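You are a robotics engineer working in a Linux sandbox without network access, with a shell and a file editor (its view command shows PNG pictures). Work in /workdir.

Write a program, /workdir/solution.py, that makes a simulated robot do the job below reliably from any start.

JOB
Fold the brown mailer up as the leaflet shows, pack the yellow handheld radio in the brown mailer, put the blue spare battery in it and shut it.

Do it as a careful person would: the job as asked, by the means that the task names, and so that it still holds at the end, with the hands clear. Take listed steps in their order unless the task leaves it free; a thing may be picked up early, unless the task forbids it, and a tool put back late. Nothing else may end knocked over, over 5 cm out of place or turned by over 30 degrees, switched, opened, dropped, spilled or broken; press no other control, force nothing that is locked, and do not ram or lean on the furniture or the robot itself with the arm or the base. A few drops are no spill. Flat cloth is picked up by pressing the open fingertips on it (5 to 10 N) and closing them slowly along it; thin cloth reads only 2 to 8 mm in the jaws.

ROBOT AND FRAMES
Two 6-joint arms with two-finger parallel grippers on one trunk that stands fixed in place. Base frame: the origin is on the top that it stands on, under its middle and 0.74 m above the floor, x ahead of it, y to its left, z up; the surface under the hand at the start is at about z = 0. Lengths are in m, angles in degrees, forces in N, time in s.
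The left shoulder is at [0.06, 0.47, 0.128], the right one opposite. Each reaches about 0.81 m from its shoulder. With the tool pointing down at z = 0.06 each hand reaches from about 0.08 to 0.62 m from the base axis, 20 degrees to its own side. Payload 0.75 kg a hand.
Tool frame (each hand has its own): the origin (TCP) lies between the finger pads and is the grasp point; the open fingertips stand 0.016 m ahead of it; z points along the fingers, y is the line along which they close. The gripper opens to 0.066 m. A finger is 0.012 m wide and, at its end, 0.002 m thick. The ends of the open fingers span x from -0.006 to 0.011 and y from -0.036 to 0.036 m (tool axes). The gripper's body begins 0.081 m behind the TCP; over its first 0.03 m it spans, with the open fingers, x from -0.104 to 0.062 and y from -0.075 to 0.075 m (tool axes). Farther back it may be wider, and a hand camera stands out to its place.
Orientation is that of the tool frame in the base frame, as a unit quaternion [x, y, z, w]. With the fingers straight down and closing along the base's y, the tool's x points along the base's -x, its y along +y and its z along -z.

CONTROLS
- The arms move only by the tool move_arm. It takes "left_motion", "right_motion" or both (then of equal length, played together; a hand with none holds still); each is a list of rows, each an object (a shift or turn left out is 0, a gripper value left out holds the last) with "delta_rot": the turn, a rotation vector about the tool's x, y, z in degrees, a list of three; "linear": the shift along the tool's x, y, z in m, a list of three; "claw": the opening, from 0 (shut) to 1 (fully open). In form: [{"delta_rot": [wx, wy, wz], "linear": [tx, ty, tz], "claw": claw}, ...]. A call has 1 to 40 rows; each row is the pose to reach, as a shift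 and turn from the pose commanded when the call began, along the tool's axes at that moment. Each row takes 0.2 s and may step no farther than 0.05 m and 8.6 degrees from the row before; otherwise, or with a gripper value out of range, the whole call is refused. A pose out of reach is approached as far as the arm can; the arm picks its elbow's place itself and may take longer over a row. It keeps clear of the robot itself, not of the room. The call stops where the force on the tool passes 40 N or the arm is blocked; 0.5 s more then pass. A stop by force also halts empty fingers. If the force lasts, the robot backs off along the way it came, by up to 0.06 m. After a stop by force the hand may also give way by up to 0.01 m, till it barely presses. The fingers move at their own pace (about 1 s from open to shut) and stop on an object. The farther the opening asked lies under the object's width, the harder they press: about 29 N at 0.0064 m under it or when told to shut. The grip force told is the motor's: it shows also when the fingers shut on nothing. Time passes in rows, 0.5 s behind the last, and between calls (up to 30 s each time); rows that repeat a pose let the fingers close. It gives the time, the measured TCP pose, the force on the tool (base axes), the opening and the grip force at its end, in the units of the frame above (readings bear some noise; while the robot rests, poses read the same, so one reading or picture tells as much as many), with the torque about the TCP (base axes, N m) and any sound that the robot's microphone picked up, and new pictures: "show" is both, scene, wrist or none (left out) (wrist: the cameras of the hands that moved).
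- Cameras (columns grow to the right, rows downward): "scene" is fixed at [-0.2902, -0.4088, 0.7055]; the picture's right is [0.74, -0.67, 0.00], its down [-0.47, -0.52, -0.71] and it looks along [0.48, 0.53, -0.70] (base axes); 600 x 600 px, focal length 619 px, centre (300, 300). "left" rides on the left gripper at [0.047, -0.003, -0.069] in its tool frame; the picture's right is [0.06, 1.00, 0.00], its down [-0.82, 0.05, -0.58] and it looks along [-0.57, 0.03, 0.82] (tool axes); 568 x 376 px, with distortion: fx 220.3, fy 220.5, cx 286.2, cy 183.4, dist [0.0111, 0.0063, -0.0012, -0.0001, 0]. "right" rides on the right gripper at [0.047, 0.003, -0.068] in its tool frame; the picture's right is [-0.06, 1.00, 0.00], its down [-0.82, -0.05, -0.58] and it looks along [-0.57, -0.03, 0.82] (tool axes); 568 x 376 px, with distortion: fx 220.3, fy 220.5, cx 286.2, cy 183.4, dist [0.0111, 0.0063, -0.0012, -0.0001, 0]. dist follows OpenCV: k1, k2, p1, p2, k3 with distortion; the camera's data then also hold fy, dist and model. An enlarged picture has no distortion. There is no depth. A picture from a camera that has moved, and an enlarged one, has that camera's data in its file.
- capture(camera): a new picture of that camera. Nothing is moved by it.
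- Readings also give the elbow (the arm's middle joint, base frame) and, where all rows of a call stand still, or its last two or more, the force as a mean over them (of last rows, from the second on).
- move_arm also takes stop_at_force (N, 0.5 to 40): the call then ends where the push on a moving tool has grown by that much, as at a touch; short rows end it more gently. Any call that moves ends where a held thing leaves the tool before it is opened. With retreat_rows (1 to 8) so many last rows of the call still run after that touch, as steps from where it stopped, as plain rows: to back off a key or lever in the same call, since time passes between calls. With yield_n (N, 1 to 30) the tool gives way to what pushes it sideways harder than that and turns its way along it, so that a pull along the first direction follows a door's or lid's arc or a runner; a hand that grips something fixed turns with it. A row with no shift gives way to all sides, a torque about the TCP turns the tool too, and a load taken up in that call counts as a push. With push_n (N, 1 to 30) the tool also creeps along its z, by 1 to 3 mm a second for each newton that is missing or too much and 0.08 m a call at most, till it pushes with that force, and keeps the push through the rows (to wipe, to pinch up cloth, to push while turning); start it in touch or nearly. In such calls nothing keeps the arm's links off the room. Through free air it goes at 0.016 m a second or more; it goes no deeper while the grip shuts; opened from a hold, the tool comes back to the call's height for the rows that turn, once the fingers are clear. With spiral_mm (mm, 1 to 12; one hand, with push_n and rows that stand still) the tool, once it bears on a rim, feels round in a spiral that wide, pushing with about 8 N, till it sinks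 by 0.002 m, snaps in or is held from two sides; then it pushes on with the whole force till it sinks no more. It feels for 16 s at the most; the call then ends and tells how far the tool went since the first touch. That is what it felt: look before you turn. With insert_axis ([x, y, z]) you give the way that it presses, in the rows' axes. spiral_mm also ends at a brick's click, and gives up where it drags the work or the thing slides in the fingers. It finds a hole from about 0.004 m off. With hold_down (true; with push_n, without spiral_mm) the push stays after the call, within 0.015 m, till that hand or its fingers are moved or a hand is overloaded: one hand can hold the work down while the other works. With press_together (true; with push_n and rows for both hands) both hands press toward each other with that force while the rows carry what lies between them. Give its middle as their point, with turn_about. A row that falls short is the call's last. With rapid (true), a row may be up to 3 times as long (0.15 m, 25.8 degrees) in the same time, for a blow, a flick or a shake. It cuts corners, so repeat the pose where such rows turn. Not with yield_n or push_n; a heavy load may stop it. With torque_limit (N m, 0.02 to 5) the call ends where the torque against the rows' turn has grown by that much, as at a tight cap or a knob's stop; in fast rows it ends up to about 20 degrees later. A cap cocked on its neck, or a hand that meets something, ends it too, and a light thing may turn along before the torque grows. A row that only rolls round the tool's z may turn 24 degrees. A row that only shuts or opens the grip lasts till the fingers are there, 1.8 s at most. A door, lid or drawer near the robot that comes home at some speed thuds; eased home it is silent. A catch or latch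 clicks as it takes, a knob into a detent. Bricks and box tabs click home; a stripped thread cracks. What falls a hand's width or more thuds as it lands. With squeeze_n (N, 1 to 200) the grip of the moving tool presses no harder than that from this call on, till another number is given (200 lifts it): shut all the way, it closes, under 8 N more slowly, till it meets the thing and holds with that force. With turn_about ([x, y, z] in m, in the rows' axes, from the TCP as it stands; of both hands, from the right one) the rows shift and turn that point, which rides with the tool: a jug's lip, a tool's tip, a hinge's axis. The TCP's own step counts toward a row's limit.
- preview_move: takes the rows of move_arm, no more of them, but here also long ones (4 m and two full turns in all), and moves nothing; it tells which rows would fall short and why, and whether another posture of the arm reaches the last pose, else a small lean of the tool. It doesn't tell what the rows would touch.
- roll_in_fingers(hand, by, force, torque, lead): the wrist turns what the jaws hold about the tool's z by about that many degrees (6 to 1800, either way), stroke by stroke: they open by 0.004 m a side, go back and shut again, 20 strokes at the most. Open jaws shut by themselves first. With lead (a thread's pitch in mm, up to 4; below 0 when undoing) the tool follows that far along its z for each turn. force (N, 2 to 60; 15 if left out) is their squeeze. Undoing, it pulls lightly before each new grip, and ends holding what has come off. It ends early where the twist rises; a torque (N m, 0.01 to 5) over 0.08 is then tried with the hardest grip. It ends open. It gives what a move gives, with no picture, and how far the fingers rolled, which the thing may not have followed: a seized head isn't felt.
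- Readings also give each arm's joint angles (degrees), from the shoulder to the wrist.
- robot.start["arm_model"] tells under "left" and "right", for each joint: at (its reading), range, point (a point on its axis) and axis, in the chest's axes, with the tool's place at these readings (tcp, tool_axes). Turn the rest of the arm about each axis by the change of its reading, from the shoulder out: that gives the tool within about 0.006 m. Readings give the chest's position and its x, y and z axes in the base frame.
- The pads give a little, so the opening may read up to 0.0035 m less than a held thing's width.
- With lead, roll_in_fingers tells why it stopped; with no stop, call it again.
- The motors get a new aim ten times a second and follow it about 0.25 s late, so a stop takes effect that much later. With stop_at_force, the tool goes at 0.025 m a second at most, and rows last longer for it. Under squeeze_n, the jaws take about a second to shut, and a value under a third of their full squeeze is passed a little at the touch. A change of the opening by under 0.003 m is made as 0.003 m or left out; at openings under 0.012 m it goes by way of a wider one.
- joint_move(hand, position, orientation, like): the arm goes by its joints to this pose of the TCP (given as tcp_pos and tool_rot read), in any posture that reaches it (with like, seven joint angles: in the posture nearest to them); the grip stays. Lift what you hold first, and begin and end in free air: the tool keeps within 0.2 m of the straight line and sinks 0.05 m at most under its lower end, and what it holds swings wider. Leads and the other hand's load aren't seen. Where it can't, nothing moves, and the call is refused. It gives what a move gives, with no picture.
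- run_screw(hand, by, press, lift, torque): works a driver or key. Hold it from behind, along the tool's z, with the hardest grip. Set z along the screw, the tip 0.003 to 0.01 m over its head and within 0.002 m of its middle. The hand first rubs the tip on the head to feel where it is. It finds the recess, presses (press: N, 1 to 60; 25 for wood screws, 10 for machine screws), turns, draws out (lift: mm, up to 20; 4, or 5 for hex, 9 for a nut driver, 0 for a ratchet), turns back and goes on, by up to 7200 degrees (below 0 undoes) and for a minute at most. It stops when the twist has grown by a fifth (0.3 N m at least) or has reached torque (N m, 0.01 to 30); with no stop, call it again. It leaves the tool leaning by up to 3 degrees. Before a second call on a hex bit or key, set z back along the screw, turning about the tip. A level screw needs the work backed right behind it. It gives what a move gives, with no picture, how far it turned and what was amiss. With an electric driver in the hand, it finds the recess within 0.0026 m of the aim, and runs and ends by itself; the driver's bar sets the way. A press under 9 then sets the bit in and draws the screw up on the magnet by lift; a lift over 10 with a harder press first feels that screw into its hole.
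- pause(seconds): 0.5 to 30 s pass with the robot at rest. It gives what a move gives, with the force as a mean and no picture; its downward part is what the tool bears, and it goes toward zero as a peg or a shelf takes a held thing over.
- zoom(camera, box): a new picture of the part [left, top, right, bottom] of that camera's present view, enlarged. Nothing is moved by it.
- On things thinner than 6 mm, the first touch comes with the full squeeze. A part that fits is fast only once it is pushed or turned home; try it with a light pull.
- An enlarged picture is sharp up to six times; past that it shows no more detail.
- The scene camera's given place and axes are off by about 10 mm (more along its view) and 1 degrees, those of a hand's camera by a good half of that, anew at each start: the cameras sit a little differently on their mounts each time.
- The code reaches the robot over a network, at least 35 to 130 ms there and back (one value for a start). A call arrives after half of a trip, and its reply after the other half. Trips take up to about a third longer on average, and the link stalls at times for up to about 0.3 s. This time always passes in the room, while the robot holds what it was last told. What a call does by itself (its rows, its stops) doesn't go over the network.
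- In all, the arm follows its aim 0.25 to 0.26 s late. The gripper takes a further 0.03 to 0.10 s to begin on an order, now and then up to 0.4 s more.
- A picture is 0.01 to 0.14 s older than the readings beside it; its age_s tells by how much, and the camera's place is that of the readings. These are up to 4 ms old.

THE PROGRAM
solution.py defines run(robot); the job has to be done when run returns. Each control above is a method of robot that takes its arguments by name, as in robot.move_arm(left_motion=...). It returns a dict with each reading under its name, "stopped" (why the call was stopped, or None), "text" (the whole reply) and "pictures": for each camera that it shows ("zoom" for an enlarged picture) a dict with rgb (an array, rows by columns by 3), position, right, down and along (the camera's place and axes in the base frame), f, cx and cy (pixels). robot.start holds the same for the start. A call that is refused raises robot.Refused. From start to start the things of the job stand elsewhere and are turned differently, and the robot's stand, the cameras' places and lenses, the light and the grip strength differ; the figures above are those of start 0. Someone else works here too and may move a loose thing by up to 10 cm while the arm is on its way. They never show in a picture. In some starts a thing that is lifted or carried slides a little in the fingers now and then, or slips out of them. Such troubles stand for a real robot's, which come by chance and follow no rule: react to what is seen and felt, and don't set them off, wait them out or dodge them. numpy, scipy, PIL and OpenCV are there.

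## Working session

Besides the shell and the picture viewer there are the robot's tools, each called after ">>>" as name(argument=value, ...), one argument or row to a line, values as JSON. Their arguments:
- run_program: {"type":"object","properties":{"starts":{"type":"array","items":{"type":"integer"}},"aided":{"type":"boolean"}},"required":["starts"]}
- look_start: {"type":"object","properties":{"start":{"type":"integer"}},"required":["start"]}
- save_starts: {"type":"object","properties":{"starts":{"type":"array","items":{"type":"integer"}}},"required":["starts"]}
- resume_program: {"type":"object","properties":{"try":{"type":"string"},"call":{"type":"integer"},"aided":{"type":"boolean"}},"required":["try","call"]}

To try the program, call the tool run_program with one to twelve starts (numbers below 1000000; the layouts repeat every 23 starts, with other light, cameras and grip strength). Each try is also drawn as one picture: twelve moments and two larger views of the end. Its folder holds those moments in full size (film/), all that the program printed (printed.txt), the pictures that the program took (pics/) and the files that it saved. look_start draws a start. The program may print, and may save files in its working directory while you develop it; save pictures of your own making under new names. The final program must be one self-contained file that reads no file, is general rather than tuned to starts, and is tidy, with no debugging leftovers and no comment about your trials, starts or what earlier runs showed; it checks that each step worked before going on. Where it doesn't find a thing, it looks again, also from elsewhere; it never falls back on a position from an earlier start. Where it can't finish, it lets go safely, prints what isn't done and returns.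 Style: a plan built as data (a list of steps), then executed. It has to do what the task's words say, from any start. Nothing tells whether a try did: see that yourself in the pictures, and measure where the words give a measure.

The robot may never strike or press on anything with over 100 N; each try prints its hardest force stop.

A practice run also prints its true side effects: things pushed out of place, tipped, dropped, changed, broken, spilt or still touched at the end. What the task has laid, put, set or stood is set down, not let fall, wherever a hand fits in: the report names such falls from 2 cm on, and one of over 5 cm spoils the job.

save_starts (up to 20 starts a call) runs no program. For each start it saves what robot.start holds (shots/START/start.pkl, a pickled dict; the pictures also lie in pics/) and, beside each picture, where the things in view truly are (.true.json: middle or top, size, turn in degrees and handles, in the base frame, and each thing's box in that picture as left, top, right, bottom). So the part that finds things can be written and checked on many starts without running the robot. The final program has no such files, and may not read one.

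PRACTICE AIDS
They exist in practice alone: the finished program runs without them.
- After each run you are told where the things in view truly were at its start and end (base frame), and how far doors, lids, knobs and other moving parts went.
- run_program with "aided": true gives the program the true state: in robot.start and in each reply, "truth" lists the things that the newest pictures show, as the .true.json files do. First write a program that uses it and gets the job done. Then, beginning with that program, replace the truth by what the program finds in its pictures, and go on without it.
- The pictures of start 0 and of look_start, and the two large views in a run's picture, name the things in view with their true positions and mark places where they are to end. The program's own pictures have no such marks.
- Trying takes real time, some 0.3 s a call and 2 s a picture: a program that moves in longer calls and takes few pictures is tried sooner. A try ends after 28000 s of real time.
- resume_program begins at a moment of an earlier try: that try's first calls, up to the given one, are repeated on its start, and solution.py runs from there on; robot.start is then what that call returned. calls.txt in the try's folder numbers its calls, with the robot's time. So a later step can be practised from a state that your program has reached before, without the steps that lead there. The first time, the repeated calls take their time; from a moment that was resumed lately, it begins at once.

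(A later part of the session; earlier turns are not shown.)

```bash
cd /workdir && ls && wc -l src/*.py dev/*.py && cat src/10_core.py
```

```text
dev
pics
runs
shots
solution.py
src
start0
tmp
   320 src/10_core.py
   118 src/20_mailer.py
   160 src/30_vision.py
    86 src/40_cell.py
   330 src/50_fold.py
    16 dev/a1.py
    40 dev/a2.py
    29 dev/a3.py
    33 dev/a4.py
    12 dev/build.py
    60 dev/devtools.py
    75 dev/dry.py
    19 dev/e1.py
     4 dev/e10.py
    28 dev/e11.py
    13 dev/e12.py
     9 dev/e13.py
    10 dev/e14.py
     7 dev/e15.py
    10 dev/e16.py
    17 dev/e17.py
    26 dev/e2.py
    11 dev/e20.py
    11 dev/e21.py
     9 dev/e22.py
    13 dev/e3.py
    11 dev/e4.py
    13 dev/e5.py
    18 dev/e6.py
    13 dev/e7.py
     4 dev/e8.py
     6 dev/e9.py
    29 dev/kin.py
    71 dev/lib0.py
    20 dev/montage.py
    10 dev/plot.py
     8 dev/probe.py
    11 dev/reach.py
    26 dev/rect.py
    10 dev/t_find.py
    14 dev/tile.py
    14 dev/top.py
    77 dev/vis0.py
  1821 total
import re

import cv2
import numpy as np
from scipy.ndimage import map_coordinates
from scipy.spatial.transform import Rotation

HANDS = ("left", "right")
SIDE = {"left": 1, "right": -1}
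OTHER = {"left": "right", "right": "left"}
OPENING = 66.0
TIP = 16.0
EX, EY, EZ = np.eye(3)


class Failed(Exception):
    """A step did not have its effect."""


# ---------------------------------------------------------------- geometry

def vec(*values):
    return np.array(values, float)


def unit(v):
    v = np.asarray(v, float)
    return v / np.linalg.norm(v)


def sin(degrees):
    return np.sin(np.radians(degrees))


def cos(degrees):
    return np.cos(np.radians(degrees))


def spin(rotvec):
    """Rotation matrix of a rotation vector in degrees."""
    return cv2.Rodrigues(np.radians(np.asarray(rotvec, float)))[0]


def turn_of(matrix):
    """Rotation vector of a rotation matrix, in degrees."""
    return Rotation.from_matrix(matrix).as_rotvec(degrees=True)


def heading(azimuth):
    return vec(cos(azimuth), sin(azimuth), 0)


def axes(along, closing):
    """Tool axes with the fingers along one direction and closing along the other."""
    z = unit(along)
    y = unit(closing - z * (z @ closing))
    return np.c_[np.cross(y, z), y, z]


# ---------------------------------------------------------------- arms

class Arm:
    """Kinematics of one arm, its calibration and a model of its soft joints."""

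    JOINTS = [0, 1, 3, 4, 5, 6]
    FRICTION = vec(0.20, 0.42, 0.42, 0.14, 0.06, 0.20)   # degrees of dead band, each way
    SOFTNESS = vec(0.85, 0.275, 0.27, 1.0, 0.34, 5.6)    # degrees per N m
    SAG = vec(0.0, 0.145, 0.16, 1.0, 0.3, 1.0)           # degrees per N m of own weight
    MASSES = (0.8, 0.32, 0.41, 0.12, 0.7)

    def __init__(self, name, start):
        model = start["arm_model"][name]
        chest = np.array(start["chest position"])
        pick = lambda key: np.array(model[key], float)[self.JOINTS]
        self.name = name
        self.home, self.limits = pick("at"), pick("range")
        self.points = 1e3 * (pick("point") + chest)
        self.hinges = np.array([unit(a) for a in pick("axis")])
        self.tcp = 1e3 * (np.array(model["tcp"]) + chest)
        self.frame = Rotation.from_matrix(np.array(model["tool_axes"]).T).as_matrix()
        self.zero = np.zeros(6)         # true joint angles minus read ones
        self.mount = np.zeros(6)        # shift and turn of the camera on its mount
        self.lean = np.zeros(6)         # side of the dead band that each joint was last sent to
        self.trim = np.zeros(6)         # correction learnt while settling
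        self.q = self.home.copy()
        self.read(start)
        self.aim = self.q - self.sag(self.q)
        self.goal = Way(*self.pose(), claw=self.width / OPENING)
        self.goal_q = self.q.copy()

    def chain(self, q):
        """TCP, tool axes, joint points and joint axes at these joint angles."""
        turn, shift, points, hinges = np.eye(3), np.zeros(3), [], []
        for point, hinge, angle in zip(self.points, self.hinges, q - self.home):
            points.append(turn @ point + shift)
            hinges.append(turn @ hinge)
            step = spin(hinge * angle)
            shift = shift + turn @ (point - step @ point)
            turn = turn @ step
        return turn @ self.tcp + shift, turn @ self.frame, np.array(points), np.array(hinges)

    def solve(self, p, R, q):
        """Joint angles for a pose, searched from q, and how far they miss it."""
        q = q.copy()
        for _ in range(40):
            p0, R0, points, hinges = self.chain(q)
            error = np.r_[p - p0, 3 * turn_of(R @ R0.T)]
            if np.abs(error).max() < 0.01:
                break
            J = np.vstack([np.radians(np.cross(hinges, p0 - points)).T, 3 * hinges.T])
            step = np.linalg.solve(J.T @ J + 1e-3 * np.eye(6), J.T @ error)
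            q = np.clip(q + step * min(1, 20 / np.abs(step).max()), *self.limits.T)
        return q, np.linalg.norm(error)

    def sag(self, q):
        p, R, points, hinges = self.chain(q)
        centres = [0.3 * points[1] + 0.7 * points[2], *(points[2:5] + points[3:6]) / 2, p - R @ vec(10, 0, 115)]
        torque = np.zeros(6)
        for joint, (mass, centre) in enumerate(zip(self.MASSES, centres), 2):
            torque[:joint] -= 9.81e-3 * mass * np.cross(hinges[:joint], centre - points[:joint])[:, 2]
        return self.SAG * torque

    def give(self, q, force, at):
        """How much farther the joints must be aimed to press with this force at a point of the tool."""
        p, R, points, hinges = self.chain(q)
        return self.SOFTNESS * 1e-3 * (np.cross(hinges, p + R @ at - points) @ force)

    def read(self, reply):
        get = lambda key: np.array(reply[f"{self.name}_{key}"], float)
        p, R = 1e3 * get("tcp_pos"), Rotation.from_quat(get("tool_rot")).as_matrix()
        self.q = self.solve(p, R, get("joint angles")[self.JOINTS])[0]
        self.width = 1e3 * float(get("gripper_width"))
        self.force = get("mean force" if f"{self.name}_mean force" in reply else "contact_force")

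    def halt(self):
        """Take note that a stop has left the arm commanded to about where it is."""
        self.aim, self.goal_q = self.q - self.sag(self.q), self.q.copy()
        self.goal = Way(*self.pose(), claw=self.goal.claw)

    def pose(self):
        return self.chain(self.q + self.zero)[:2]

    def point(self, at):
        p, R = self.pose()
        return p + R @ at

    def miss(self):
        """How far the working point of the tool is from where the present way point wants it."""
        return self.point(self.goal.at) - self.goal.p - self.goal.R @ self.goal.at

    def anchor(self):
        """Let the present way point follow a new calibration."""
        self.goal.p, self.goal.R = self.chain(self.goal_q + self.zero)[:2]

    def posture(self, way, near=None):
        """Joint readings at a way point: with the elbow up and the wrist bent down, or near the given ones."""
        if near is None:
            wrist, side = way.p - 220 * way.R[:, 2] - self.points[0], SIDE[self.name]
            waist = -side * np.degrees(np.arctan2(wrist[1], wrist[0]))
            yaw = side * (np.degrees(np.arctan2(way.R[1, 1], way.R[0, 1])) - 90)
            near = vec(waist, 10, 100, 0, 70, (waist + yaw + 180) % 360 - 180)
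        q, miss = self.solve(way.p, way.R, near + self.zero)
        if miss > 2:
            raise Failed(f"the {self.name} hand cannot reach {way.p.round()}")
        return q - self.zero

    def aim_for(self, way, q):
        """Joint aims that bring the joints to q and the tool to press as the way point says."""
        self.lean = np.clip(self.lean + (q - self.goal_q) / 0.15, -1, 1)
        self.goal, self.goal_q = way, q
        return q - self.sag(q) + self.FRICTION * self.lean + self.give(q, way.force, way.at) + self.trim


class Way:
    """A way point: true TCP, tool axes, opening, and the force to exert at a point of the tool."""

    def __init__(self, p, R, claw=None, force=(0, 0, 0), at=(0, 0, TIP)):
        self.p, self.R, self.claw = np.array(p, float), R, claw
        self.force, self.at = np.array(force, float), np.array(at, float)

    def but(self, shift=(0, 0, 0), claw=None, force=None):
        return Way(self.p + shift, self.R, self.claw if claw is None else claw,
                   self.force if force is None else force, self.at)

    def back(self, distance):
        """The same, drawn back along the fingers and pressing on nothing."""
        return self.but(-distance * self.R[:, 2], force=(0, 0, 0))

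    def towards(self, other, share):
        mix = lambda a, b: a + (b - a) * share
        R = self.R @ spin(share * turn_of(self.R.T @ other.R))
        at = mix(self.at, other.at)
        p = mix(self.p + self.R @ self.at, other.p + other.R @ other.at) - R @ at
        return Way(p, R, mix(self.claw, other.claw), mix(self.force, other.force), at)

    def rows_to(self, other, step):
        turn = np.linalg.norm(turn_of(self.R.T @ other.R))
        return max(np.linalg.norm(other.p - self.p) / step, turn / min(7, 0.6 * step),
                   abs(other.claw - self.claw) / 0.16, np.linalg.norm(other.force - self.force) / (1 + step), 1)


class Rig:
    """The robot, moved in true coordinates (mm)."""

    def __init__(self, robot):
        self.robot = robot
        self.arms = {hand: Arm(hand, robot.start) for hand in HANDS}
        self.clicks = 0

    def call(self, control, **arguments):
        reply = getattr(self.robot, control)(**arguments)
        self.clicks += sum(line.count("click") for line in reply["text"].splitlines() if line.startswith("heard"))
        if "left_tcp_pos" in reply:
            for arm in self.arms.values():
                arm.read(reply)
        return reply

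    def command(self, hand, aim):
        """Go by the joints; this also tells exactly what the arm is commanded to."""
        arm = self.arms[hand]
        arm.aim, (p, R) = aim, arm.chain(aim)[:2]
        self.call("joint_move", hand=hand, position=(p / 1e3).tolist(), like=np.insert(aim, 2, 0).tolist(),
                  orientation=Rotation.from_matrix(R).as_quat().tolist())

    def jump(self, hand, way):
        arm = self.arms[hand]
        arm.trim = np.zeros(6)
        self.command(hand, arm.aim_for(way.but(claw=arm.goal.claw), arm.posture(way)))

    def move(self, paths, speed=100, rest=0, **options):
        """Follow lists of way points, one list for each hand that moves, side by side. Speed is in mm/s."""
        aims = {hand: [] for hand in paths}
        for hand in paths:
            self.arms[hand].anchor()
        for index in range(max(map(len, paths.values()))):
            legs = {}
            for hand, path in paths.items():
                begin, end = self.arms[hand].goal, path[min(index, len(path) - 1)]
                legs[hand] = begin, end.but(claw=begin.claw if end.claw is None else None)
            count = int(np.ceil(max(a.rows_to(b, 0.2 * speed) for a, b in legs.values()) - 1e-6))
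            for hand, (begin, end) in legs.items():
                arm = self.arms[hand]
                for row in range(1, count + 1):
                    way = begin.towards(end, row / count)
                    aims[hand].append((arm.aim_for(way, arm.posture(way, arm.goal_q)), way.claw))
        self.play({hand: rows + rows[-1:] * rest for hand, rows in aims.items()}, **options)

    def swing(self, paths, rest=0):
        """Go briskly through way points in free air, joint by joint."""
        aims = {}
        for hand, path in paths.items():
            arm, aims[hand] = self.arms[hand], []
            arm.trim = np.zeros(6)
            for way in path:
                way = way.but(claw=arm.goal.claw if way.claw is None else None)
                begin, end = arm.goal_q, arm.posture(way)
                poses = [arm.chain(q)[:2] for q in np.linspace(begin, end, 9)]
                count = max(np.abs(end - begin).max() / 14, *(
                    8 * max(np.linalg.norm(p1 - p0) / 55, np.linalg.norm(turn_of(R0.T @ R1)) / 16)
                    for (p0, R0), (p1, R1) in zip(poses, poses[1:])))
                for q in np.linspace(begin, end, int(count) + 2)[1:]:
                    aims[hand].append((arm.aim_for(way, q), way.claw))
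        count = max(map(len, aims.values())) + rest
        self.play({hand: rows + rows[-1:] * (count - len(rows)) for hand, rows in aims.items()}, rapid=True)

    def paced(self, aims, scale):
        """The same rows, with more put in where a step would be too long."""
        last, rows = {hand: self.arms[hand].aim for hand in aims}, {hand: [] for hand in aims}
        for step in zip(*aims.values()):
            size = 0
            for hand, (aim, _) in zip(aims, step):
                (p0, R0), (p1, R1) = (self.arms[hand].chain(q)[:2] for q in (last[hand], aim))
                size = max(size, np.linalg.norm(p1 - p0) / 46, np.linalg.norm(turn_of(R0.T @ R1)) / 8)
            for hand, (aim, claw) in zip(aims, step):
                rows[hand] += [(q, claw) for q in np.linspace(last[hand], aim, int(size / scale) + 2)[1:]]
                last[hand] = aim
        return rows

    def play(self, aims, holding=False, **options):
        """Send rows of joint aims. Card that only passes between the fingers may leave them; what is held may not."""
        aims = self.paced(aims, 3 if options.get("rapid") else 1)
        while any(aims.values()):
            motions = {}
            for hand, rows in aims.items():
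                arm = self.arms[hand]
                p0, R0 = arm.chain(arm.aim)[:2]
                motions[hand + "_motion"] = motion = []
                for arm.aim, claw in rows[:40]:
                    p, R = arm.chain(arm.aim)[:2]
                    motion.append({"linear": (R0.T @ (p - p0) / 1e3).tolist(),
                                   "delta_rot": turn_of(R0.T @ R).tolist(), "claw": float(np.clip(claw, 0, 1))})
            reply, done = self.call("move_arm", **motions, **options), 40
            stopped = reply["stopped"]
            if stopped and (holding or "left the tool" not in stopped):
                for hand in aims:
                    self.arms[hand].halt()
                raise Failed(f"a move was stopped: {stopped}")
            if stopped:
                row = re.search(r"row (\d+)", stopped)
                done = int(row.group(1)) if row else 1
            for hand, rows in aims.items():
                if stopped or f"{hand} hand out of reach" in reply["text"]:
                    self.command(hand, rows[:done][-1][0])
            aims = {hand: rows[done:] for hand, rows in aims.items()}

    def settle(self, hands, within=1.2, tries=2):
        """Trim the aims of hands in free air until they stand at their way points."""
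        for _ in range(tries):
            aims = {}
            for hand in hands:
                arm = self.arms[hand]
                if np.linalg.norm(arm.miss()) < within:
                    continue
                error = arm.goal_q - arm.q
                lean = np.clip(arm.lean + error / 0.15, -1, 1)
                step = 0.8 * error + arm.FRICTION * (lean - arm.lean)
                arm.lean, arm.trim = lean, arm.trim + 0.8 * error
                aims[hand] = [(arm.aim + step, arm.goal.claw)] * 2
            if aims:
                self.play(aims)
```

```bash
cd /workdir && cat src/20_mailer.py src/40_cell.py
```

```text
# ---------------------------------------------------------------- the mailer
# Its own frame: u from the front wall to the lid, v to the left, z up from the table (mm).

CARD = 3.0
HALF_U, HALF_V, WALL = 54.0, 90.9, 65.0
EAR_V, WING_V, LID, SPINE, INNER = 87.4, 79.6, 104.5, 6.6, 62.4
SLOTS = [[(a, s * 81.7), (b, s * 81.7), (b, s * 86.2), (a, s * 86.2)]
         for s in (1, -1) for a, b in ((16.8, 39.6), (-39.6, -16.8))]


def die_cut():
    """Each panel of the flat blank: parent, a point of its crease, the way it lies from there, outline."""
    across = lambda half: half + [(u, -v) for u, v in half[::-1]]
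    along = lambda half: half + [(-u, v) for u, v in half[::-1]]
    panels = {
        "floor": (None, None, None, across([(-54, 90.9), (54, 90.9)])),
        "front": ("floor", (-54, 0), (-1, 0), across([(-54, 87.4), (-118.8, 87.4), (-118.8, 11), (-113.3, 9.6),
                                                      (-109.3, 5.6), (-107.8, 0.1)])),
        "back": ("floor", (54, 0), (1, 0), across([(54, 87.4), (119, 87.4)])),
        "lid": ("back", (119, 0), (1, 0), across([(119, 79.6), (223.5, 79.6)])),
        "tuck": ("lid", (223.5, 0), (1, 0), across([(223.5, 75.4), (261.5, 75.4), (269.2, 73.9), (275.6, 69.5),
                                                    (280, 63.1), (281.5, 55.4)])),
    }
    ear = [(57, 87.4), (57, 133), (60.9, 137), (100.9, 137), (114.9, 112.3), (116.7, 87.4)]
    for hand, s in SIDE.items():
        for name, parent, v, outline in (
                ("front ear", "front", 87.4, [(-u, v) for u, v in ear]),
                ("back ear", "back", 87.4, ear),
                ("wing", "lid", 79.6, [(121.8, 79.6), (123, 89.4), (126.2, 98), (133.1, 108.4), (141.3, 116.8),
                                       (152.7, 126.3), (165.4, 135.4), (196.9, 135.4), (216.8, 79.6)]),
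                ("outer", "floor", 90.9, along([(54, 90.9), (55.2, 96.7), (55.2, 155.9)])),
                ("spine", f"{hand} outer", 155.9, along([(51.2, 155.9), (51, 162.5)])),
                ("inner", f"{hand} spine", 162.5, along([(51, 162.5), (48.4, 224.9), (38.6, 224.9), (36.8, 228),
                                                         (19.5, 228), (18, 224.9)]))):
            panels[f"{hand} {name}"] = (parent, (0, s * v), (0, s), [(u, s * v) for u, v in outline])
    return panels


PANELS = die_cut()
NAMES = list(PANELS)


def inside(points, outline):
    """Which of these plane points lie within a polygon."""
    a = np.asarray(outline, float)
    b = np.roll(a, -1, 0)
    x, y = points[:, :1], points[:, 1:2]
    crossing = a[:, 0] + (y - a[:, 1]) * (b[:, 0] - a[:, 0]) / (b[:, 1] - a[:, 1] + 1e-12)
    return (((a[:, 1] > y) != (b[:, 1] > y)) & (x < crossing)).sum(1) % 2 == 1


def edge_samples(step=3.5):
    """Points along the panels' edges, with their outward directions and their panels."""
    points, normals, owners = [], [], []
    for index, outline, sense in [(i, p[3], 1) for i, p in enumerate(PANELS.values())] + [(0, s, -1) for s in SLOTS]:
        corners = np.array(outline, float)
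        sense *= np.sign(cv2.contourArea(corners.astype(np.float32), True))
        for a, b in zip(corners, np.roll(corners, -1, 0)):
            length = np.linalg.norm(b - a)
            count = int(length / step) if length > 5 else 0
            for k in range(count):
                points.append(a + (b - a) * (k + 0.5) / count)
                normals.append(sense * vec(b[1] - a[1], a[0] - b[0]) / length)
                owners.append(index)
    flat = lambda rows, z: np.c_[rows, np.full(len(rows), z)]
    return flat(points, CARD / 2), flat(normals, 0), np.array(owners)


EDGE_POINTS, EDGE_NORMALS, EDGE_OWNERS = edge_samples()


class Mailer:
    """Where the mailer lies (x, y, turn) and how far each crease is folded."""

    def __init__(self):
        self.place = np.zeros(3)
        self.folds = np.zeros(len(NAMES))

    def __getitem__(self, name):
        return self.folds[NAMES.index(name)]

    def __setitem__(self, name, angle):
        self.folds[NAMES.index(name)] = angle

    @property
    def R(self):
        return spin(self.place[2] * EZ)

    def at(self, u, v, z):
        return vec(*self.place[:2], 0) + self.R @ vec(u, v, z)

    def local(self, point):
        return self.R.T @ (point - self.at(0, 0, 0))

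    def frames(self):
        """For each panel the turn and the shift that take it from the flat blank to where it is."""
        turns, shifts = [self.R], [self.at(0, 0, 0)]
        for (parent, point, way, _), angle in zip(list(PANELS.values())[1:], self.folds[1:]):
            fold, pivot = spin(angle * vec(way[1], -way[0], 0)), vec(*point, CARD / 2)
            index = NAMES.index(parent)
            shifts.append(shifts[index] + turns[index] @ (pivot - fold @ pivot))
            turns.append(turns[index] @ fold)
        return np.array(turns), np.array(shifts)

    def range_along(self, eye, rays):
        """At which multiple of each ray from the eye the card is first met."""
        nearest = np.full(len(rays), np.inf)
        for name, turn, shift in zip(NAMES, *self.frames()):
            origin, way = turn.T @ (eye - shift), rays @ turn
            share = (np.copysign(CARD / 2, origin[2] - CARD / 2) + CARD / 2 - origin[2]) / (way[:, 2] + 1e-12)
            spots = origin[:2] + share[:, None] * way[:, :2]
            hit = (share > 0) & inside(spots, PANELS[name][3])
            for slot in SLOTS if name == "floor" else ():
                hit &= ~inside(spots, slot)
            nearest = np.where(hit, np.minimum(nearest, share), nearest)
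        return nearest


# ---------------------------------------------------------------- the work cell

class Cell:
    """The rig, what is known of the mailer, and the ways of looking at it."""

    ZERO_SPREAD = (1.5, 0.6, 0.6, 3.5, 2.0, 4.0)
    MOUNT_SPREAD = (6, 6, 8, 0.5, 0.5, 0.5)

    def __init__(self, robot):
        self.rig = Rig(robot)
        self.arms = self.rig.arms
        self.mailer = Mailer()
        self.scene_mount = np.zeros(6)

    def view(self, camera, box=None):
        if box is None:
            picture = self.rig.call("capture", camera=camera)["pictures"][camera]
        else:
            picture = self.rig.call("zoom", camera=camera, box=[int(x) for x in box])["pictures"]["zoom"]
        return View(picture, self.arms.get(camera), self.scene_mount)

    def aside(self, hand):
        return Way(vec(270, 380 * SIDE[hand], 220), axes(-EZ, EY))

    def gaze(self, hand, target, distance, lean, pitch, yaw):
        """A way point from which the hand's camera sees the target above the fingers."""
        R = spin(yaw * EZ) @ spin(-SIDE[hand] * lean * EX) @ spin(pitch * EY) @ axes(-EZ, EY)
        return Way(target - R @ (vec(47, 0, -69) + distance * vec(-sin(20), 0, cos(20))), R, claw=1)

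    def calibrate(self):
        """Find the blank, then both arms' joint zeros and the cameras' mounts from views of it."""
        rig, mailer = self.rig, self.mailer
        for hand, arm in self.arms.items():
            rig.jump(hand, self.aside(hand))
        scene = self.view("scene")
        mailer.place[:] = search_blank([scene], range(-180, 180, 4))
        scene_unknowns = loose(self.scene_mount, (7, 7, 12, 0.7, 0.7, 0.7))
        fit([scene], mailer, loose(mailer.place, (30, 30, 5)) + scene_unknowns, (10, 8, 5, 3))
        place, everything, all_views = mailer.place.copy(), [], []
        for hand, arm in self.arms.items():
            unknowns = loose(arm.zero, self.ZERO_SPREAD) + loose(arm.mount, self.MOUNT_SPREAD)
            views = []
            for dx, dy, distance, lean, pitch, yaw in ((0, 0, 330, 20, 10, 0), (0, 30, 260, 10, -15, -50),
                                                       (30, 30, 250, 35, 15, 45), (-40, 110, 190, 0, -10, 30),
                                                       (40, 100, 190, 30, 20, -30), (-40, 60, 190, 30, -20, 0)):
                target = vec(place[0] + 70 + dx, place[1] + SIDE[hand] * dy, 0)
                rig.move({hand: [self.gaze(hand, target, distance, lean, pitch, SIDE[hand] * yaw)]}, speed=150, rest=2)
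                views.append(self.view(hand))
                if len(views) == 1:
                    mailer.place[:] = search_blank(views, place[2] + np.arange(-12, 13, 3))
                fit(views, mailer, loose(mailer.place, (12, 12, 1.5)) + unknowns,
                    (30, 30, 20, 12, 8, 4) if len(views) < 4 else (15, 8, 4), np.r_[place, np.zeros(12)])
            rig.move({hand: [self.aside(hand)]}, speed=150)
            everything += unknowns
            all_views += views
            place = mailer.place.copy() if hand == "left" else place
        edges, spread = fit(all_views + [scene], mailer, loose(mailer.place, (20, 20, 3)) + everything + scene_unknowns,
                            (25, 15, 8, 5, 3, 3), np.r_[place, np.zeros(30)])
        print("calib", mailer.place, [(int(e.agreeing().sum()), e.expected) for e in edges], spread)
        for arm in self.arms.values():
            print(arm.zero, arm.mount)

    def tip(self, spot, azimuth, tilt=0.0, slant=0.0, camera=-1, claw=0.0, finger=0, force=(0, 0, 0)):
        """A way point, in the mailer's frame, for the tip of one finger or for the middle between both.

        The fingers close along the azimuth; finger 1 is the one on that side, finger -1 the other. The wrist tilts
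        toward the azimuth and slants to the left of it, and the camera is to its left (1) or right (-1).
        """
        R = self.mailer.R @ spin(azimuth * EZ) @ spin(tilt * EY) @ spin(-slant * EX) @ axes(-EZ, camera * EX)
        at = vec(0, camera * finger * (OPENING / 2 * claw + 1), TIP)
        return Way(self.mailer.at(*spot) - R @ at, R, claw, self.mailer.R @ np.asarray(force, float), at)

    def grip(self, spot, along, camera, claw=0.0, force=(0, 0, 0)):
        """A way point, in the mailer's frame, with the fingertips at a spot, pointing along, and the camera to one side."""
        R = self.mailer.R @ axes(along, np.cross(along, camera))
        return Way(self.mailer.at(*spot) - TIP * R[:, 2], R, claw, self.mailer.R @ np.asarray(force, float))

    def locate(self, cameras, panels=(), slack=5):
        """Measure the mailer's place and the folds of these panels."""
        views = [self.view(camera) for camera in cameras]
        unknowns = loose(self.mailer.place, (slack, slack, slack / 2.5))
        unknowns += [(self.mailer.folds, index, 10 if name in panels else 1) for index, name in enumerate(NAMES) if index]
        edges, spread = fit(views, self.mailer, unknowns, (20, 12, 8, 4, 3))
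        return edges, spread
```

```bash
cd /workdir && cat src/50_fold.py
```

```text
# ---------------------------------------------------------------- folding

class Hinge:
    """A crease along the table: a point of it, and the azimuth in which its panel lies when flat."""

    def __init__(self, u, v, azimuth):
        self.point, self.azimuth, self.out = vec(u, v, CARD / 2), azimuth, heading(azimuth)

    def turned(self, angle, vector):
        return spin(angle * np.cross(self.out, EZ)) @ vector

    def at(self, angle, radius, off=0.0):
        """The point at this radius, and this far off the panel's middle on its outer side."""
        return self.point + self.turned(angle, radius * self.out - off * EZ)

    def push(self, angle, force):
        return self.turned(angle, force * EZ)


class Folder(Cell):
    """The moves that make a box of the blank."""

    def approach(self, ways, clear=70):
        """Bring hands from free air to just short of these way points."""
        self.rig.swing({hand: [way.back(clear), way.back(12)] for hand, way in ways.items()})

    def leave(self, hands, clear=70):
        self.rig.move({hand: [self.arms[hand].goal.back(0), self.arms[hand].goal.back(clear)] for hand in hands}, speed=200)

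    def retire(self, hands=HANDS):
        """Stand clear on the hands' own sides, looking at the mailer."""
        self.rig.swing({hand: [self.post(hand)] for hand in hands}, rest=1)

    def post(self, hand):
        side, turn = SIDE[hand], self.mailer.place[2]
        spot = self.mailer.R.T @ vec(max(0, 210 - self.mailer.place[0]), side * 150, 170)
        return self.tip(spot, 180 - turn, 0, -side * 12, -side, claw=1)

    def drag(self, goal, u, v):
        """Slide the mailer to a place with a fingertip of each hand on it."""
        def grips():
            return {hand: self.tip((u, side * v, CARD + 0.5), 180 - self.mailer.place[2], 0, 10 - side * 12, -side, force=(0, 0, -6))
                    for hand, side in SIDE.items()}
        first = grips()
        self.approach(first)
        self.rig.move({hand: [way.back(0), way] for hand, way in first.items()}, speed=50)
        say(self, 'grip')
        begin, paths = self.mailer.place.copy(), {hand: [] for hand in HANDS}
        for share in np.linspace(0, 1, 5)[1:]:
            self.mailer.place[:] = begin + share * (goal - begin)
            for hand, way in grips().items():
                paths[hand].append(way)
        self.rig.move(paths, speed=70, rest=1)
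        say(self, 'dragged')
        left, right = (self.arms[hand].point(first[hand].at) for hand in HANDS)
        self.mailer.place[2] = np.degrees(np.arctan2(*(left - right)[1::-1])) - 90
        self.mailer.place[:2] = ((left + right) / 2 - self.mailer.R @ vec(u, 0, 0))[:2]
        self.leave(HANDS)

    def pinch_front(self, hand, angle, force=(0, 0, -10), slant=0, claw=0.0):
        """The fingers on both faces of the front wall, the wrist slanting to the hand's own side."""
        side = SIDE[hand]
        spot = Hinge(-HALF_U, self.hold_v, 180).at(angle, 24 + slant / 3)
        return self.tip(spot, 180, 90 - angle, -side * slant, -side, claw, 0, force)

    def crack(self, hand, hinge, radius, preload, angle, camera=-1, holder=None):
        """Lift a flat panel by the grip of a finger pad on its edge."""
        def edge(fold, out=0.0, force=(0, 0, 0)):
            return self.tip(hinge.at(fold, radius, 0.8) + (out + 1) * hinge.out, hinge.azimuth, 11, 0, camera, 1, 1, force)
        rig, other, out = self.rig, OTHER[hand], self.mailer.R @ hinge.out
        self.approach({hand: edge(0, 7), **({other: holder} if holder else {})})
        rig.settle([hand])
        if holder:
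            rig.move({hand: [edge(0, 6, -3 * EZ)], other: [holder.but(force=-6 * EZ)]}, speed=35, rest=1)
            say(self, 'touch')
            holder = holder.but(self.arms[other].miss()[2] * EZ)
        holder = holder or self.arms[other].goal
        rig.move({hand: [edge(0, 6, -3 * EZ), edge(0, 0, -3 * hinge.out - 3 * EZ), edge(0, 0, -preload * hinge.out - 3 * EZ)],
                  other: [holder, holder, holder.but(force=holder.force + out * preload / 4)]}, speed=35, rest=1)
        say(self, 'edge')
        self.mailer.place[:2] += out[:2] * (out @ self.arms[hand].miss())
        rig.move({hand: [edge(angle * k, 0, hinge.turned(angle * k, 2 * EZ - preload * (1 - k * k / 3) * hinge.out))
                         for k in np.linspace(0, 1, 6)]}, speed=70)
        say(self, 'lifted'); self.view(hand); angles()
        return edge, holder

    def crack_front(self):
        self.hold_v = 25
        holder = self.tip((36, -5, CARD + 0.5), -35, 30, force=(0, 0, -14))
        edge, _ = self.crack("left", Hinge(-HALF_U, 22, 180), 64.8, 13, 38, holder=holder)
        self.rig.move({"left": [edge(38), edge(30, 22)], "right": [holder]}, speed=100)
        self.mailer["front"] = 8

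    def raise_front(self):
        hinge = Hinge(-HALF_U, self.hold_v, 180)
        def finger(angle, radius, off=0.0, tilt=31, claw=1.0, force=0.0):
            return self.tip(hinge.at(angle, radius, off), 180, tilt, 0, -1, claw, 1, hinge.push(angle, force))
        path = [finger(12, 84), finger(1, 75), finger(1, 62)]
        path += [finger(angle, radius, 2.5, tilt, claw, 1.5) for angle, radius, tilt, claw in (
            (20, 55, 31, 1), (32, 52, 31, 0.9), (45, 50, 31, 0.75), (60, 48, 31, 0.6), (72, 36, 22, 0.45), (80, 24, 10, 0.3))]
        self.rig.move({"left": path}, speed=70)
        self.mailer["front"] = 80
        self.rig.move({"left": [self.pinch_front("left", 80, (0, 0, 0))]}, rest=2)
        say(self, 'pinched'); self.view('left'); angles()
        self.leave(["right"])
        self.rig.swing({"right": [self.tip((260, -40, 80), 0, 11, claw=1, finger=1)]})
        self.mailer["front"] = 139
        self.rig.move({"left": [self.pinch_front("left", angle, (0, 0, -4)) for angle in (95, 110, 125, 139, 145)]}, rest=1)
        say(self, 'over', ['left']); self.view('left'); angles()
        self.rig.call("pause", seconds=4)
        self.mailer["front"] = 95
        self.rig.move({"left": [self.pinch_front("left", 95)]})

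    def pinch_lid(self, hand, back, lid, force=(0, 0, 0), claw=0.0, tilt=None):
        """The fingers on both faces of the lid, reaching in over its corner; lid is its angle to the table."""
        side = SIDE[hand]
        spot = Hinge(HALF_U, side * 42, 0).at(back, WALL) + 62 * vec(cos(lid), 0, sin(lid))
        return self.tip(spot, 0, tilt or 90 - lid, side * 40, -1, claw, 0, force)

    def lift_lid(self):
        hinge, mailer = Hinge(HALF_U + WALL, -25, 0), self.mailer
        self.crack("right", hinge, 162.5, 9, 16)
        def finger(angle, radius, force=0.0):
            return self.tip(hinge.at(angle, radius, 1), 0, 11, -angle / 5, -1, 1, 1, hinge.turned(angle, (-force, 0, force / 3)))
        mailer["lid"], mailer["front"] = 80, 105
        self.rig.move({"right": [finger(angle, 161, force) for angle, force in ((30, 6), (45, 5), (60, 4), (75, 3), (90, 3))],
                       "left": [self.pinch_front("left", angle) for angle in (118, 118, 115, 110, 100)]}, speed=120)
        say(self, 'up'); self.view('scene'); angles()
        mailer["lid"] = 36
        self.rig.move({"right": [finger(70, 168), finger(50, 185), finger(40, 200)]}, speed=150)

    def press_floor(self):
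        way = self.tip((38, 40, CARD + 0.5), 180, 14, force=(0, 0, -16))
        self.rig.move({"left": [way.back(85).but(claw=0.1), way.back(8), way.back(0), way]}, speed=130)

    def take_lid(self, hand, least=0):
        """Pinch the lid over its corner."""
        mailer = self.mailer
        self.rig.swing({hand: [self.pinch_lid(hand, mailer["back"], max(45, mailer["back"] + mailer["lid"]), claw=1).back(115)]}, rest=1)
        look(self, 'lid', ['back', 'lid', 'tuck'], (hand, 'scene'), 2)
        back, lid = mailer["back"], mailer["lid"] + mailer["back"]
        way = self.pinch_lid(hand, back, lid, claw=1, tilt=min(45, 90 - lid))
        mailer["lid"] = max(lid, 50) - back
        self.rig.move({hand: [way.back(100), way.but(claw=0.7), self.pinch_lid(hand, back, max(lid, 50))]}, speed=120, rest=2)
        say(self, 'pinched', [hand]); angles()

    def steer_back(self, hand, steps, front=None, **options):
        """Move the back wall by the pinched lid through steps of wall angle, lid angle, push on the wall, and weight."""
        hinge, mailer = Hinge(HALF_U, 0, 0), self.mailer
        forces = [hinge.push(back, push) - weight * hinge.turned(back, EX) for back, _, push, weight in steps]
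        paths = {hand: [self.pinch_lid(hand, back, lid, force) for (back, lid, _, _), force in zip(steps, forces)]}
        if front:
            mailer["front"] = front
            paths[OTHER[hand]] = [self.pinch_front(OTHER[hand], front, (-force[0] / 2, 0, -10), 20) for force in forces]
        mailer["back"], mailer["lid"] = steps[-1][0], steps[-1][1] - steps[-1][0]
        self.rig.move(paths, speed=70, **options)
        say(self, 'steered'); self.view('scene'); angles()

    def break_back(self):
        self.steer_back("right", ((12, 52, 6, -2), (35, 56, 6, -2), (58, 60, 6, -1), (80, 62, 6, 0)), rest=1)
        self.steer_back("right", ((62, 60, 2, 0), (48, 56, 0, 2)))
        self.leave(["left"], 90)

    def raise_back(self):
        self.steer_back("right", ((65, 60, 3, 2), (85, 60, 6, 2), (105, 58, 7, 2), (122, 52, 7, 2), (138, 44, 7, 2)), 87, rest=1)
        self.rig.call("pause", seconds=5)
        self.steer_back("right", ((120, 44, 4, 2), (100, 44, 2, 1), (76, 42, 0, 0)), 87)
        self.let_go("right", 0.4, 100)
        self.mailer["back"], self.mailer["lid"] = 71, -45

    def slide(self, hands, goal):
        """Slide the mailer to a place with the hands that hold it."""
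        mailer, paths = self.mailer, {hand: [] for hand in hands}
        begin, origin, turned = mailer.place.copy(), mailer.at(0, 0, 0), mailer.R
        for share, bearing in ((0, 0), (0.25, 0), (0.5, 0), (0.75, 0), (1, 0), (1, 1)):
            mailer.place[:] = begin + share * (goal - begin)
            turn = mailer.R @ turned.T
            for hand in hands:
                way = self.arms[hand].goal
                paths[hand].append(Way(mailer.at(0, 0, 0) + turn @ (way.p - origin), turn @ way.R, way.claw,
                                       bearing * turn @ way.force, way.at))
        self.rig.move(paths, speed=90)

    def let_go(self, hand, claw=0.35, clear=75):
        way = self.arms[hand].goal.back(0)
        self.rig.move({hand: [way, way.but(claw=claw), way.but(claw=claw), way.back(clear).but(claw=claw)]}, speed=150)

    def take_front(self, hand):
        """Pinch the front wall from above and hold it nearly upright."""
        self.hold_v, angle = 50 * SIDE[hand], self.mailer["front"]
        way = self.pinch_front(hand, angle, (0, 0, 0), 20, 0.45)
        self.rig.swing({hand: [way.back(100), way.back(55)]})
        self.mailer["front"] = 86
        self.rig.move({hand: [way, way.but(claw=0), way.but(claw=0), self.pinch_front(hand, 86, slant=20)]}, rest=1)
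        say(self, 'front', [hand])

    def fold_front_ear(self, hand):
        """Sweep the front ear on this hand's side in, well past square."""
        side, name, yaw, lean = SIDE[hand], f"{hand} front ear", 25 * (hand == "left"), 20
        hinge = Hinge(-HALF_U, side * EAR_V, 180)
        inward = hinge.push(self.mailer["front"], 1)
        def finger(angle, force=0.0, spare=0):
            way, normal = side * cos(angle) * EY + sin(angle) * inward, side * sin(angle) * EY - cos(angle) * inward
            off = np.interp(angle, (0, 90, 160), (12, 6, 8))
            spot = hinge.at(self.mailer["front"], 19) + 38 * way + (off + spare) * normal
            return self.tip(spot, side * (90 + yaw), lean * cos(yaw), -side * lean * sin(yaw), -side, force=-force * normal)
        self.approach({hand: finger(0, spare=10)})
        self.mailer[name] = 150
        self.rig.move({hand: [finger(0, spare=10)] + [finger(angle, 2) for angle in np.linspace(8, 156, 8)]}, speed=80, rest=1)
        say(self, name); self.view(hand); angles()
        self.rig.call("pause", seconds=3)
        self.mailer[name] = 92
        self.rig.move({hand: [finger(angle) for angle in (135, 110, 75)] + [finger(75).back(80)]}, speed=120)

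    def pinch_ear(self, hand, back, angle, claw=0.0, force=(0, 0, 0), deep=False):
        """The fingers on both faces of the back ear on this hand's side, slanting away from the lid's wing."""
        side = SIDE[hand]
        hinge = Hinge(HALF_U, side * EAR_V, 0)
        up, way = hinge.turned(back, EX), side * cos(angle) * EY + sin(angle) * hinge.push(back, 1)
        radius, out, slant = (24, 30, 12) if deep else (34, 34, np.interp(angle, (10, 90), (36, 0)))
        return self.grip(hinge.at(back, radius) + out * way, -cos(slant) * up - sin(slant) * way, way, claw, force)

    def fold_back_ear(self, hand):
        """Take the back ear between the fingers and turn it in, well past square."""
        mailer, name = self.mailer, f"{hand} back ear"
        way = self.pinch_ear(hand, mailer["back"], 0, 0.45)
        self.rig.swing({hand: [way.back(90), way.back(45)]})
        self.rig.move({hand: [way, way.but(claw=0.09)]}, rest=1)
        say(self, 'ear', [hand]); self.view(hand); angles()
        mailer[name] = 90
        self.rig.move({hand: [self.pinch_ear(hand, 74 + angle / 9, angle, 0.09) for angle in (10, 30, 50, 70, 90)]}, speed=100)
        say(self, 'ear90', [hand]); self.view(hand); angles()
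        mailer[name] = 155
        self.rig.move({hand: [self.pinch_ear(hand, 85, angle) for angle in (90, 90, 110, 130, 145, 158)]}, speed=100, rest=1)
        say(self, 'ear158'); self.view(hand); angles()
        self.rig.call("pause", seconds=4)
        mailer[name] = 90
        self.rig.move({hand: [self.pinch_ear(hand, back, angle) for back, angle in ((85, 135), (82, 112), (76, 90))]}, speed=100)

    def hold_ear(self, hand):
        """Pinch the folded back ear, by which the back wall is stood upright and the mailer held."""
        way = self.pinch_ear(hand, self.mailer["back"], 90, 0.45, deep=True)
        self.rig.swing({hand: [way.back(90), way.back(50)]})
        self.rig.move({hand: [way, way.but(claw=0), way.but(claw=0)]}, rest=1)
        say(self, 'ear', [hand]); self.view(hand); angles()

    def steady(self, hand, back):
        self.mailer["back"] = min(back, 90)
        self.rig.move({hand: [self.pinch_ear(hand, back, 90, force=(0, 0, -3), deep=True)]}, speed=50, rest=1)
        say(self, 'upright', [hand]); self.view(hand); angles()

    def side_spot(self, side, folds, radius, off):
        """A point by the inner side wall, given the folds of outer wall, spine and inner wall, and the side's crease."""
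        hinge, (outer, spine, inner) = Hinge(0, side * HALF_V, side * 90), np.cumsum(folds)
        along = WALL * hinge.turned(outer, hinge.out) + SPINE * hinge.turned(spine, hinge.out)
        return along + hinge.at(inner, radius, off), hinge

    def note_side(self, hand, folds):
        for name, angle in zip(("outer", "spine", "inner"), folds):
            self.mailer[f"{hand} {name}"] = angle

    def on_floor(self, hand):
        """The shut fingers pressing on the floor of the box, on their own side."""
        side = SIDE[hand]
        return self.tip((0, side * 42, CARD + 0.5), side * 90, 5, 0, -side, force=(0, 0, -13))

    def lift_side(self, hand, holder=None):
        """Crease the inner wall so that it stays off the table, get under its edge, and lift the whole side by it."""
        side, mailer = SIDE[hand], self.mailer
        def finger(outer, inner, force=0.0, out=0.0):
            spot, hinge = self.side_spot(side, (outer, (inner - outer) / 2, (inner - outer) / 2), INNER + out, 1.5)
            way = self.tip(spot, side * 90, 20, 0, -side, 1, 1, hinge.turned((outer + inner) / 2, force * (EZ / 3 - hinge.out)))
            return way.back(-10).but(force=way.force)
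        edge, _ = self.crack(hand, Hinge(0, side * (HALF_V + WALL), side * 90), SPINE + INNER, 12, 50, -side, holder)
        self.rig.move({hand: [edge(50), edge(42, 16), finger(0, 22, 0, 22), finger(0, 11, 0, 12), finger(0, 12, 3)]}, speed=80)
        say(self, 'under', [hand]); self.view(hand); angles()
        mailer[f"{hand} outer"], mailer[f"{hand} spine"], mailer[f"{hand} inner"] = 70, 22, 8
        self.rig.move({hand: [finger(*step) for step in ((8, 32, 4), (22, 48, 4), (38, 65, 4), (54, 82, 3), (70, 100, 3))]}, speed=110, rest=1)
        say(self, 'up'); self.view(hand); angles()
        mailer[f"{hand} outer"], mailer[f"{hand} spine"], mailer[f"{hand} inner"] = 33, 14, 0
        self.rig.move({hand: [finger(55, 78, 0, 12), finger(45, 62, 0, 30), finger(40, 52, 0, 48)]}, speed=150)
        if holder:
            self.leave([OTHER[hand]], 90)

    def roll(self, hand, steps, **options):
        """Push the inner side wall through steps of the three folds, radius, tilt, gap behind the wall, and force."""
        side, mailer = SIDE[hand], self.mailer
        def finger(folds, radius, tilt, gap, force):
            gape = max(0, 110 - tilt - sum(folds))
            spot, hinge = self.side_spot(side, folds, INNER - (INNER - radius) * cos(gape), 2.5 + (INNER - radius) * sin(gape))
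            width = 0 if gap is None else (HALF_V + 1.5 + gap - side * spot[1]) / cos(tilt) - 1
            return self.tip(spot, side * 90, tilt, 0, -side, width / OPENING, -1, hinge.push(sum(folds), force))
        path = [finger(*step) for step in steps]
        if steps[0][0][0] < 45:
            out = mailer.R @ (side * EY)
            self.rig.move({hand: [path[0].back(0).but(35 * out + 30 * EZ), path[0].back(0).but(22 * out)]}, speed=150)
        self.note_side(hand, steps[-1][0])
        self.rig.move({hand: path}, speed=70, **options)
        say(self, f'roll {steps[-1][0]}', [hand]); self.view(hand); angles()

    def roll_up(self, hand):
        self.roll(hand, (((30, 2, 10), 36, 22, None, 1.5), ((45, 4, 13), 34, 25, None, 1.5), ((62, 7, 18), 27, 28, None, 1.5),
                         ((78, 10, 23), 19, 30, None, 2), ((91, 12, 28), 13, 30, None, 2)))

    def roll_over(self, hand):
        self.roll(hand, (((91, 25, 34), 13, 30, 9, 8),), rest=1)
        self.roll(hand, (((91, 45, 36), 15, 30, 6, 9),), rest=1)
        self.roll(hand, (((91, 62, 37), 19, 28, 4, 8),), rest=1)
        self.roll(hand, (((91, 74, 42), 26, 24, 3, 6), ((91, 80, 54), 33, 18, 3, 5)), rest=1)
        self.roll(hand, (((90, 82, 68), 40, 11, 2, 4), ((90, 82, 79), 44, 6, 2, 4), ((90, 82, 87), 47, 3, 2, 3)), rest=1)

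    def pinch_side(self, hand, height, claw=0.0, force=(0, 0, 0)):
        side = SIDE[hand]
        return self.tip((0, side * (HALF_V - SPINE / 2), height), side * 90, 0, 0, -side, claw, 0, force)

    def lock_side(self, hand):
        """Press the doubled wall together and stroke its inner layer down till the tabs click into the floor."""
        side, rig = SIDE[hand], self.rig
        rig.clicks = 0
        for squeeze in (8, 12, 6):
            rig.move({hand: [self.pinch_side(hand, 30, 0.22), self.pinch_side(hand, 38, 0.22)]}, speed=50)
            rig.move({hand: [self.pinch_side(hand, 38)]}, rest=3, squeeze_n=squeeze)
            say(self, 'shut'); self.view(hand); angles()
            rig.move({hand: [self.pinch_side(hand, z, 0, (0, side * 3, -1.5 * squeeze)) for z in (38, 22)]}, speed=30, rest=2)
            say(self, 'stroked'); self.view(hand); angles()
            if rig.clicks:
                break
        rig.move({hand: [self.pinch_side(hand, 30, 0.22)]}, squeeze_n=200)
```

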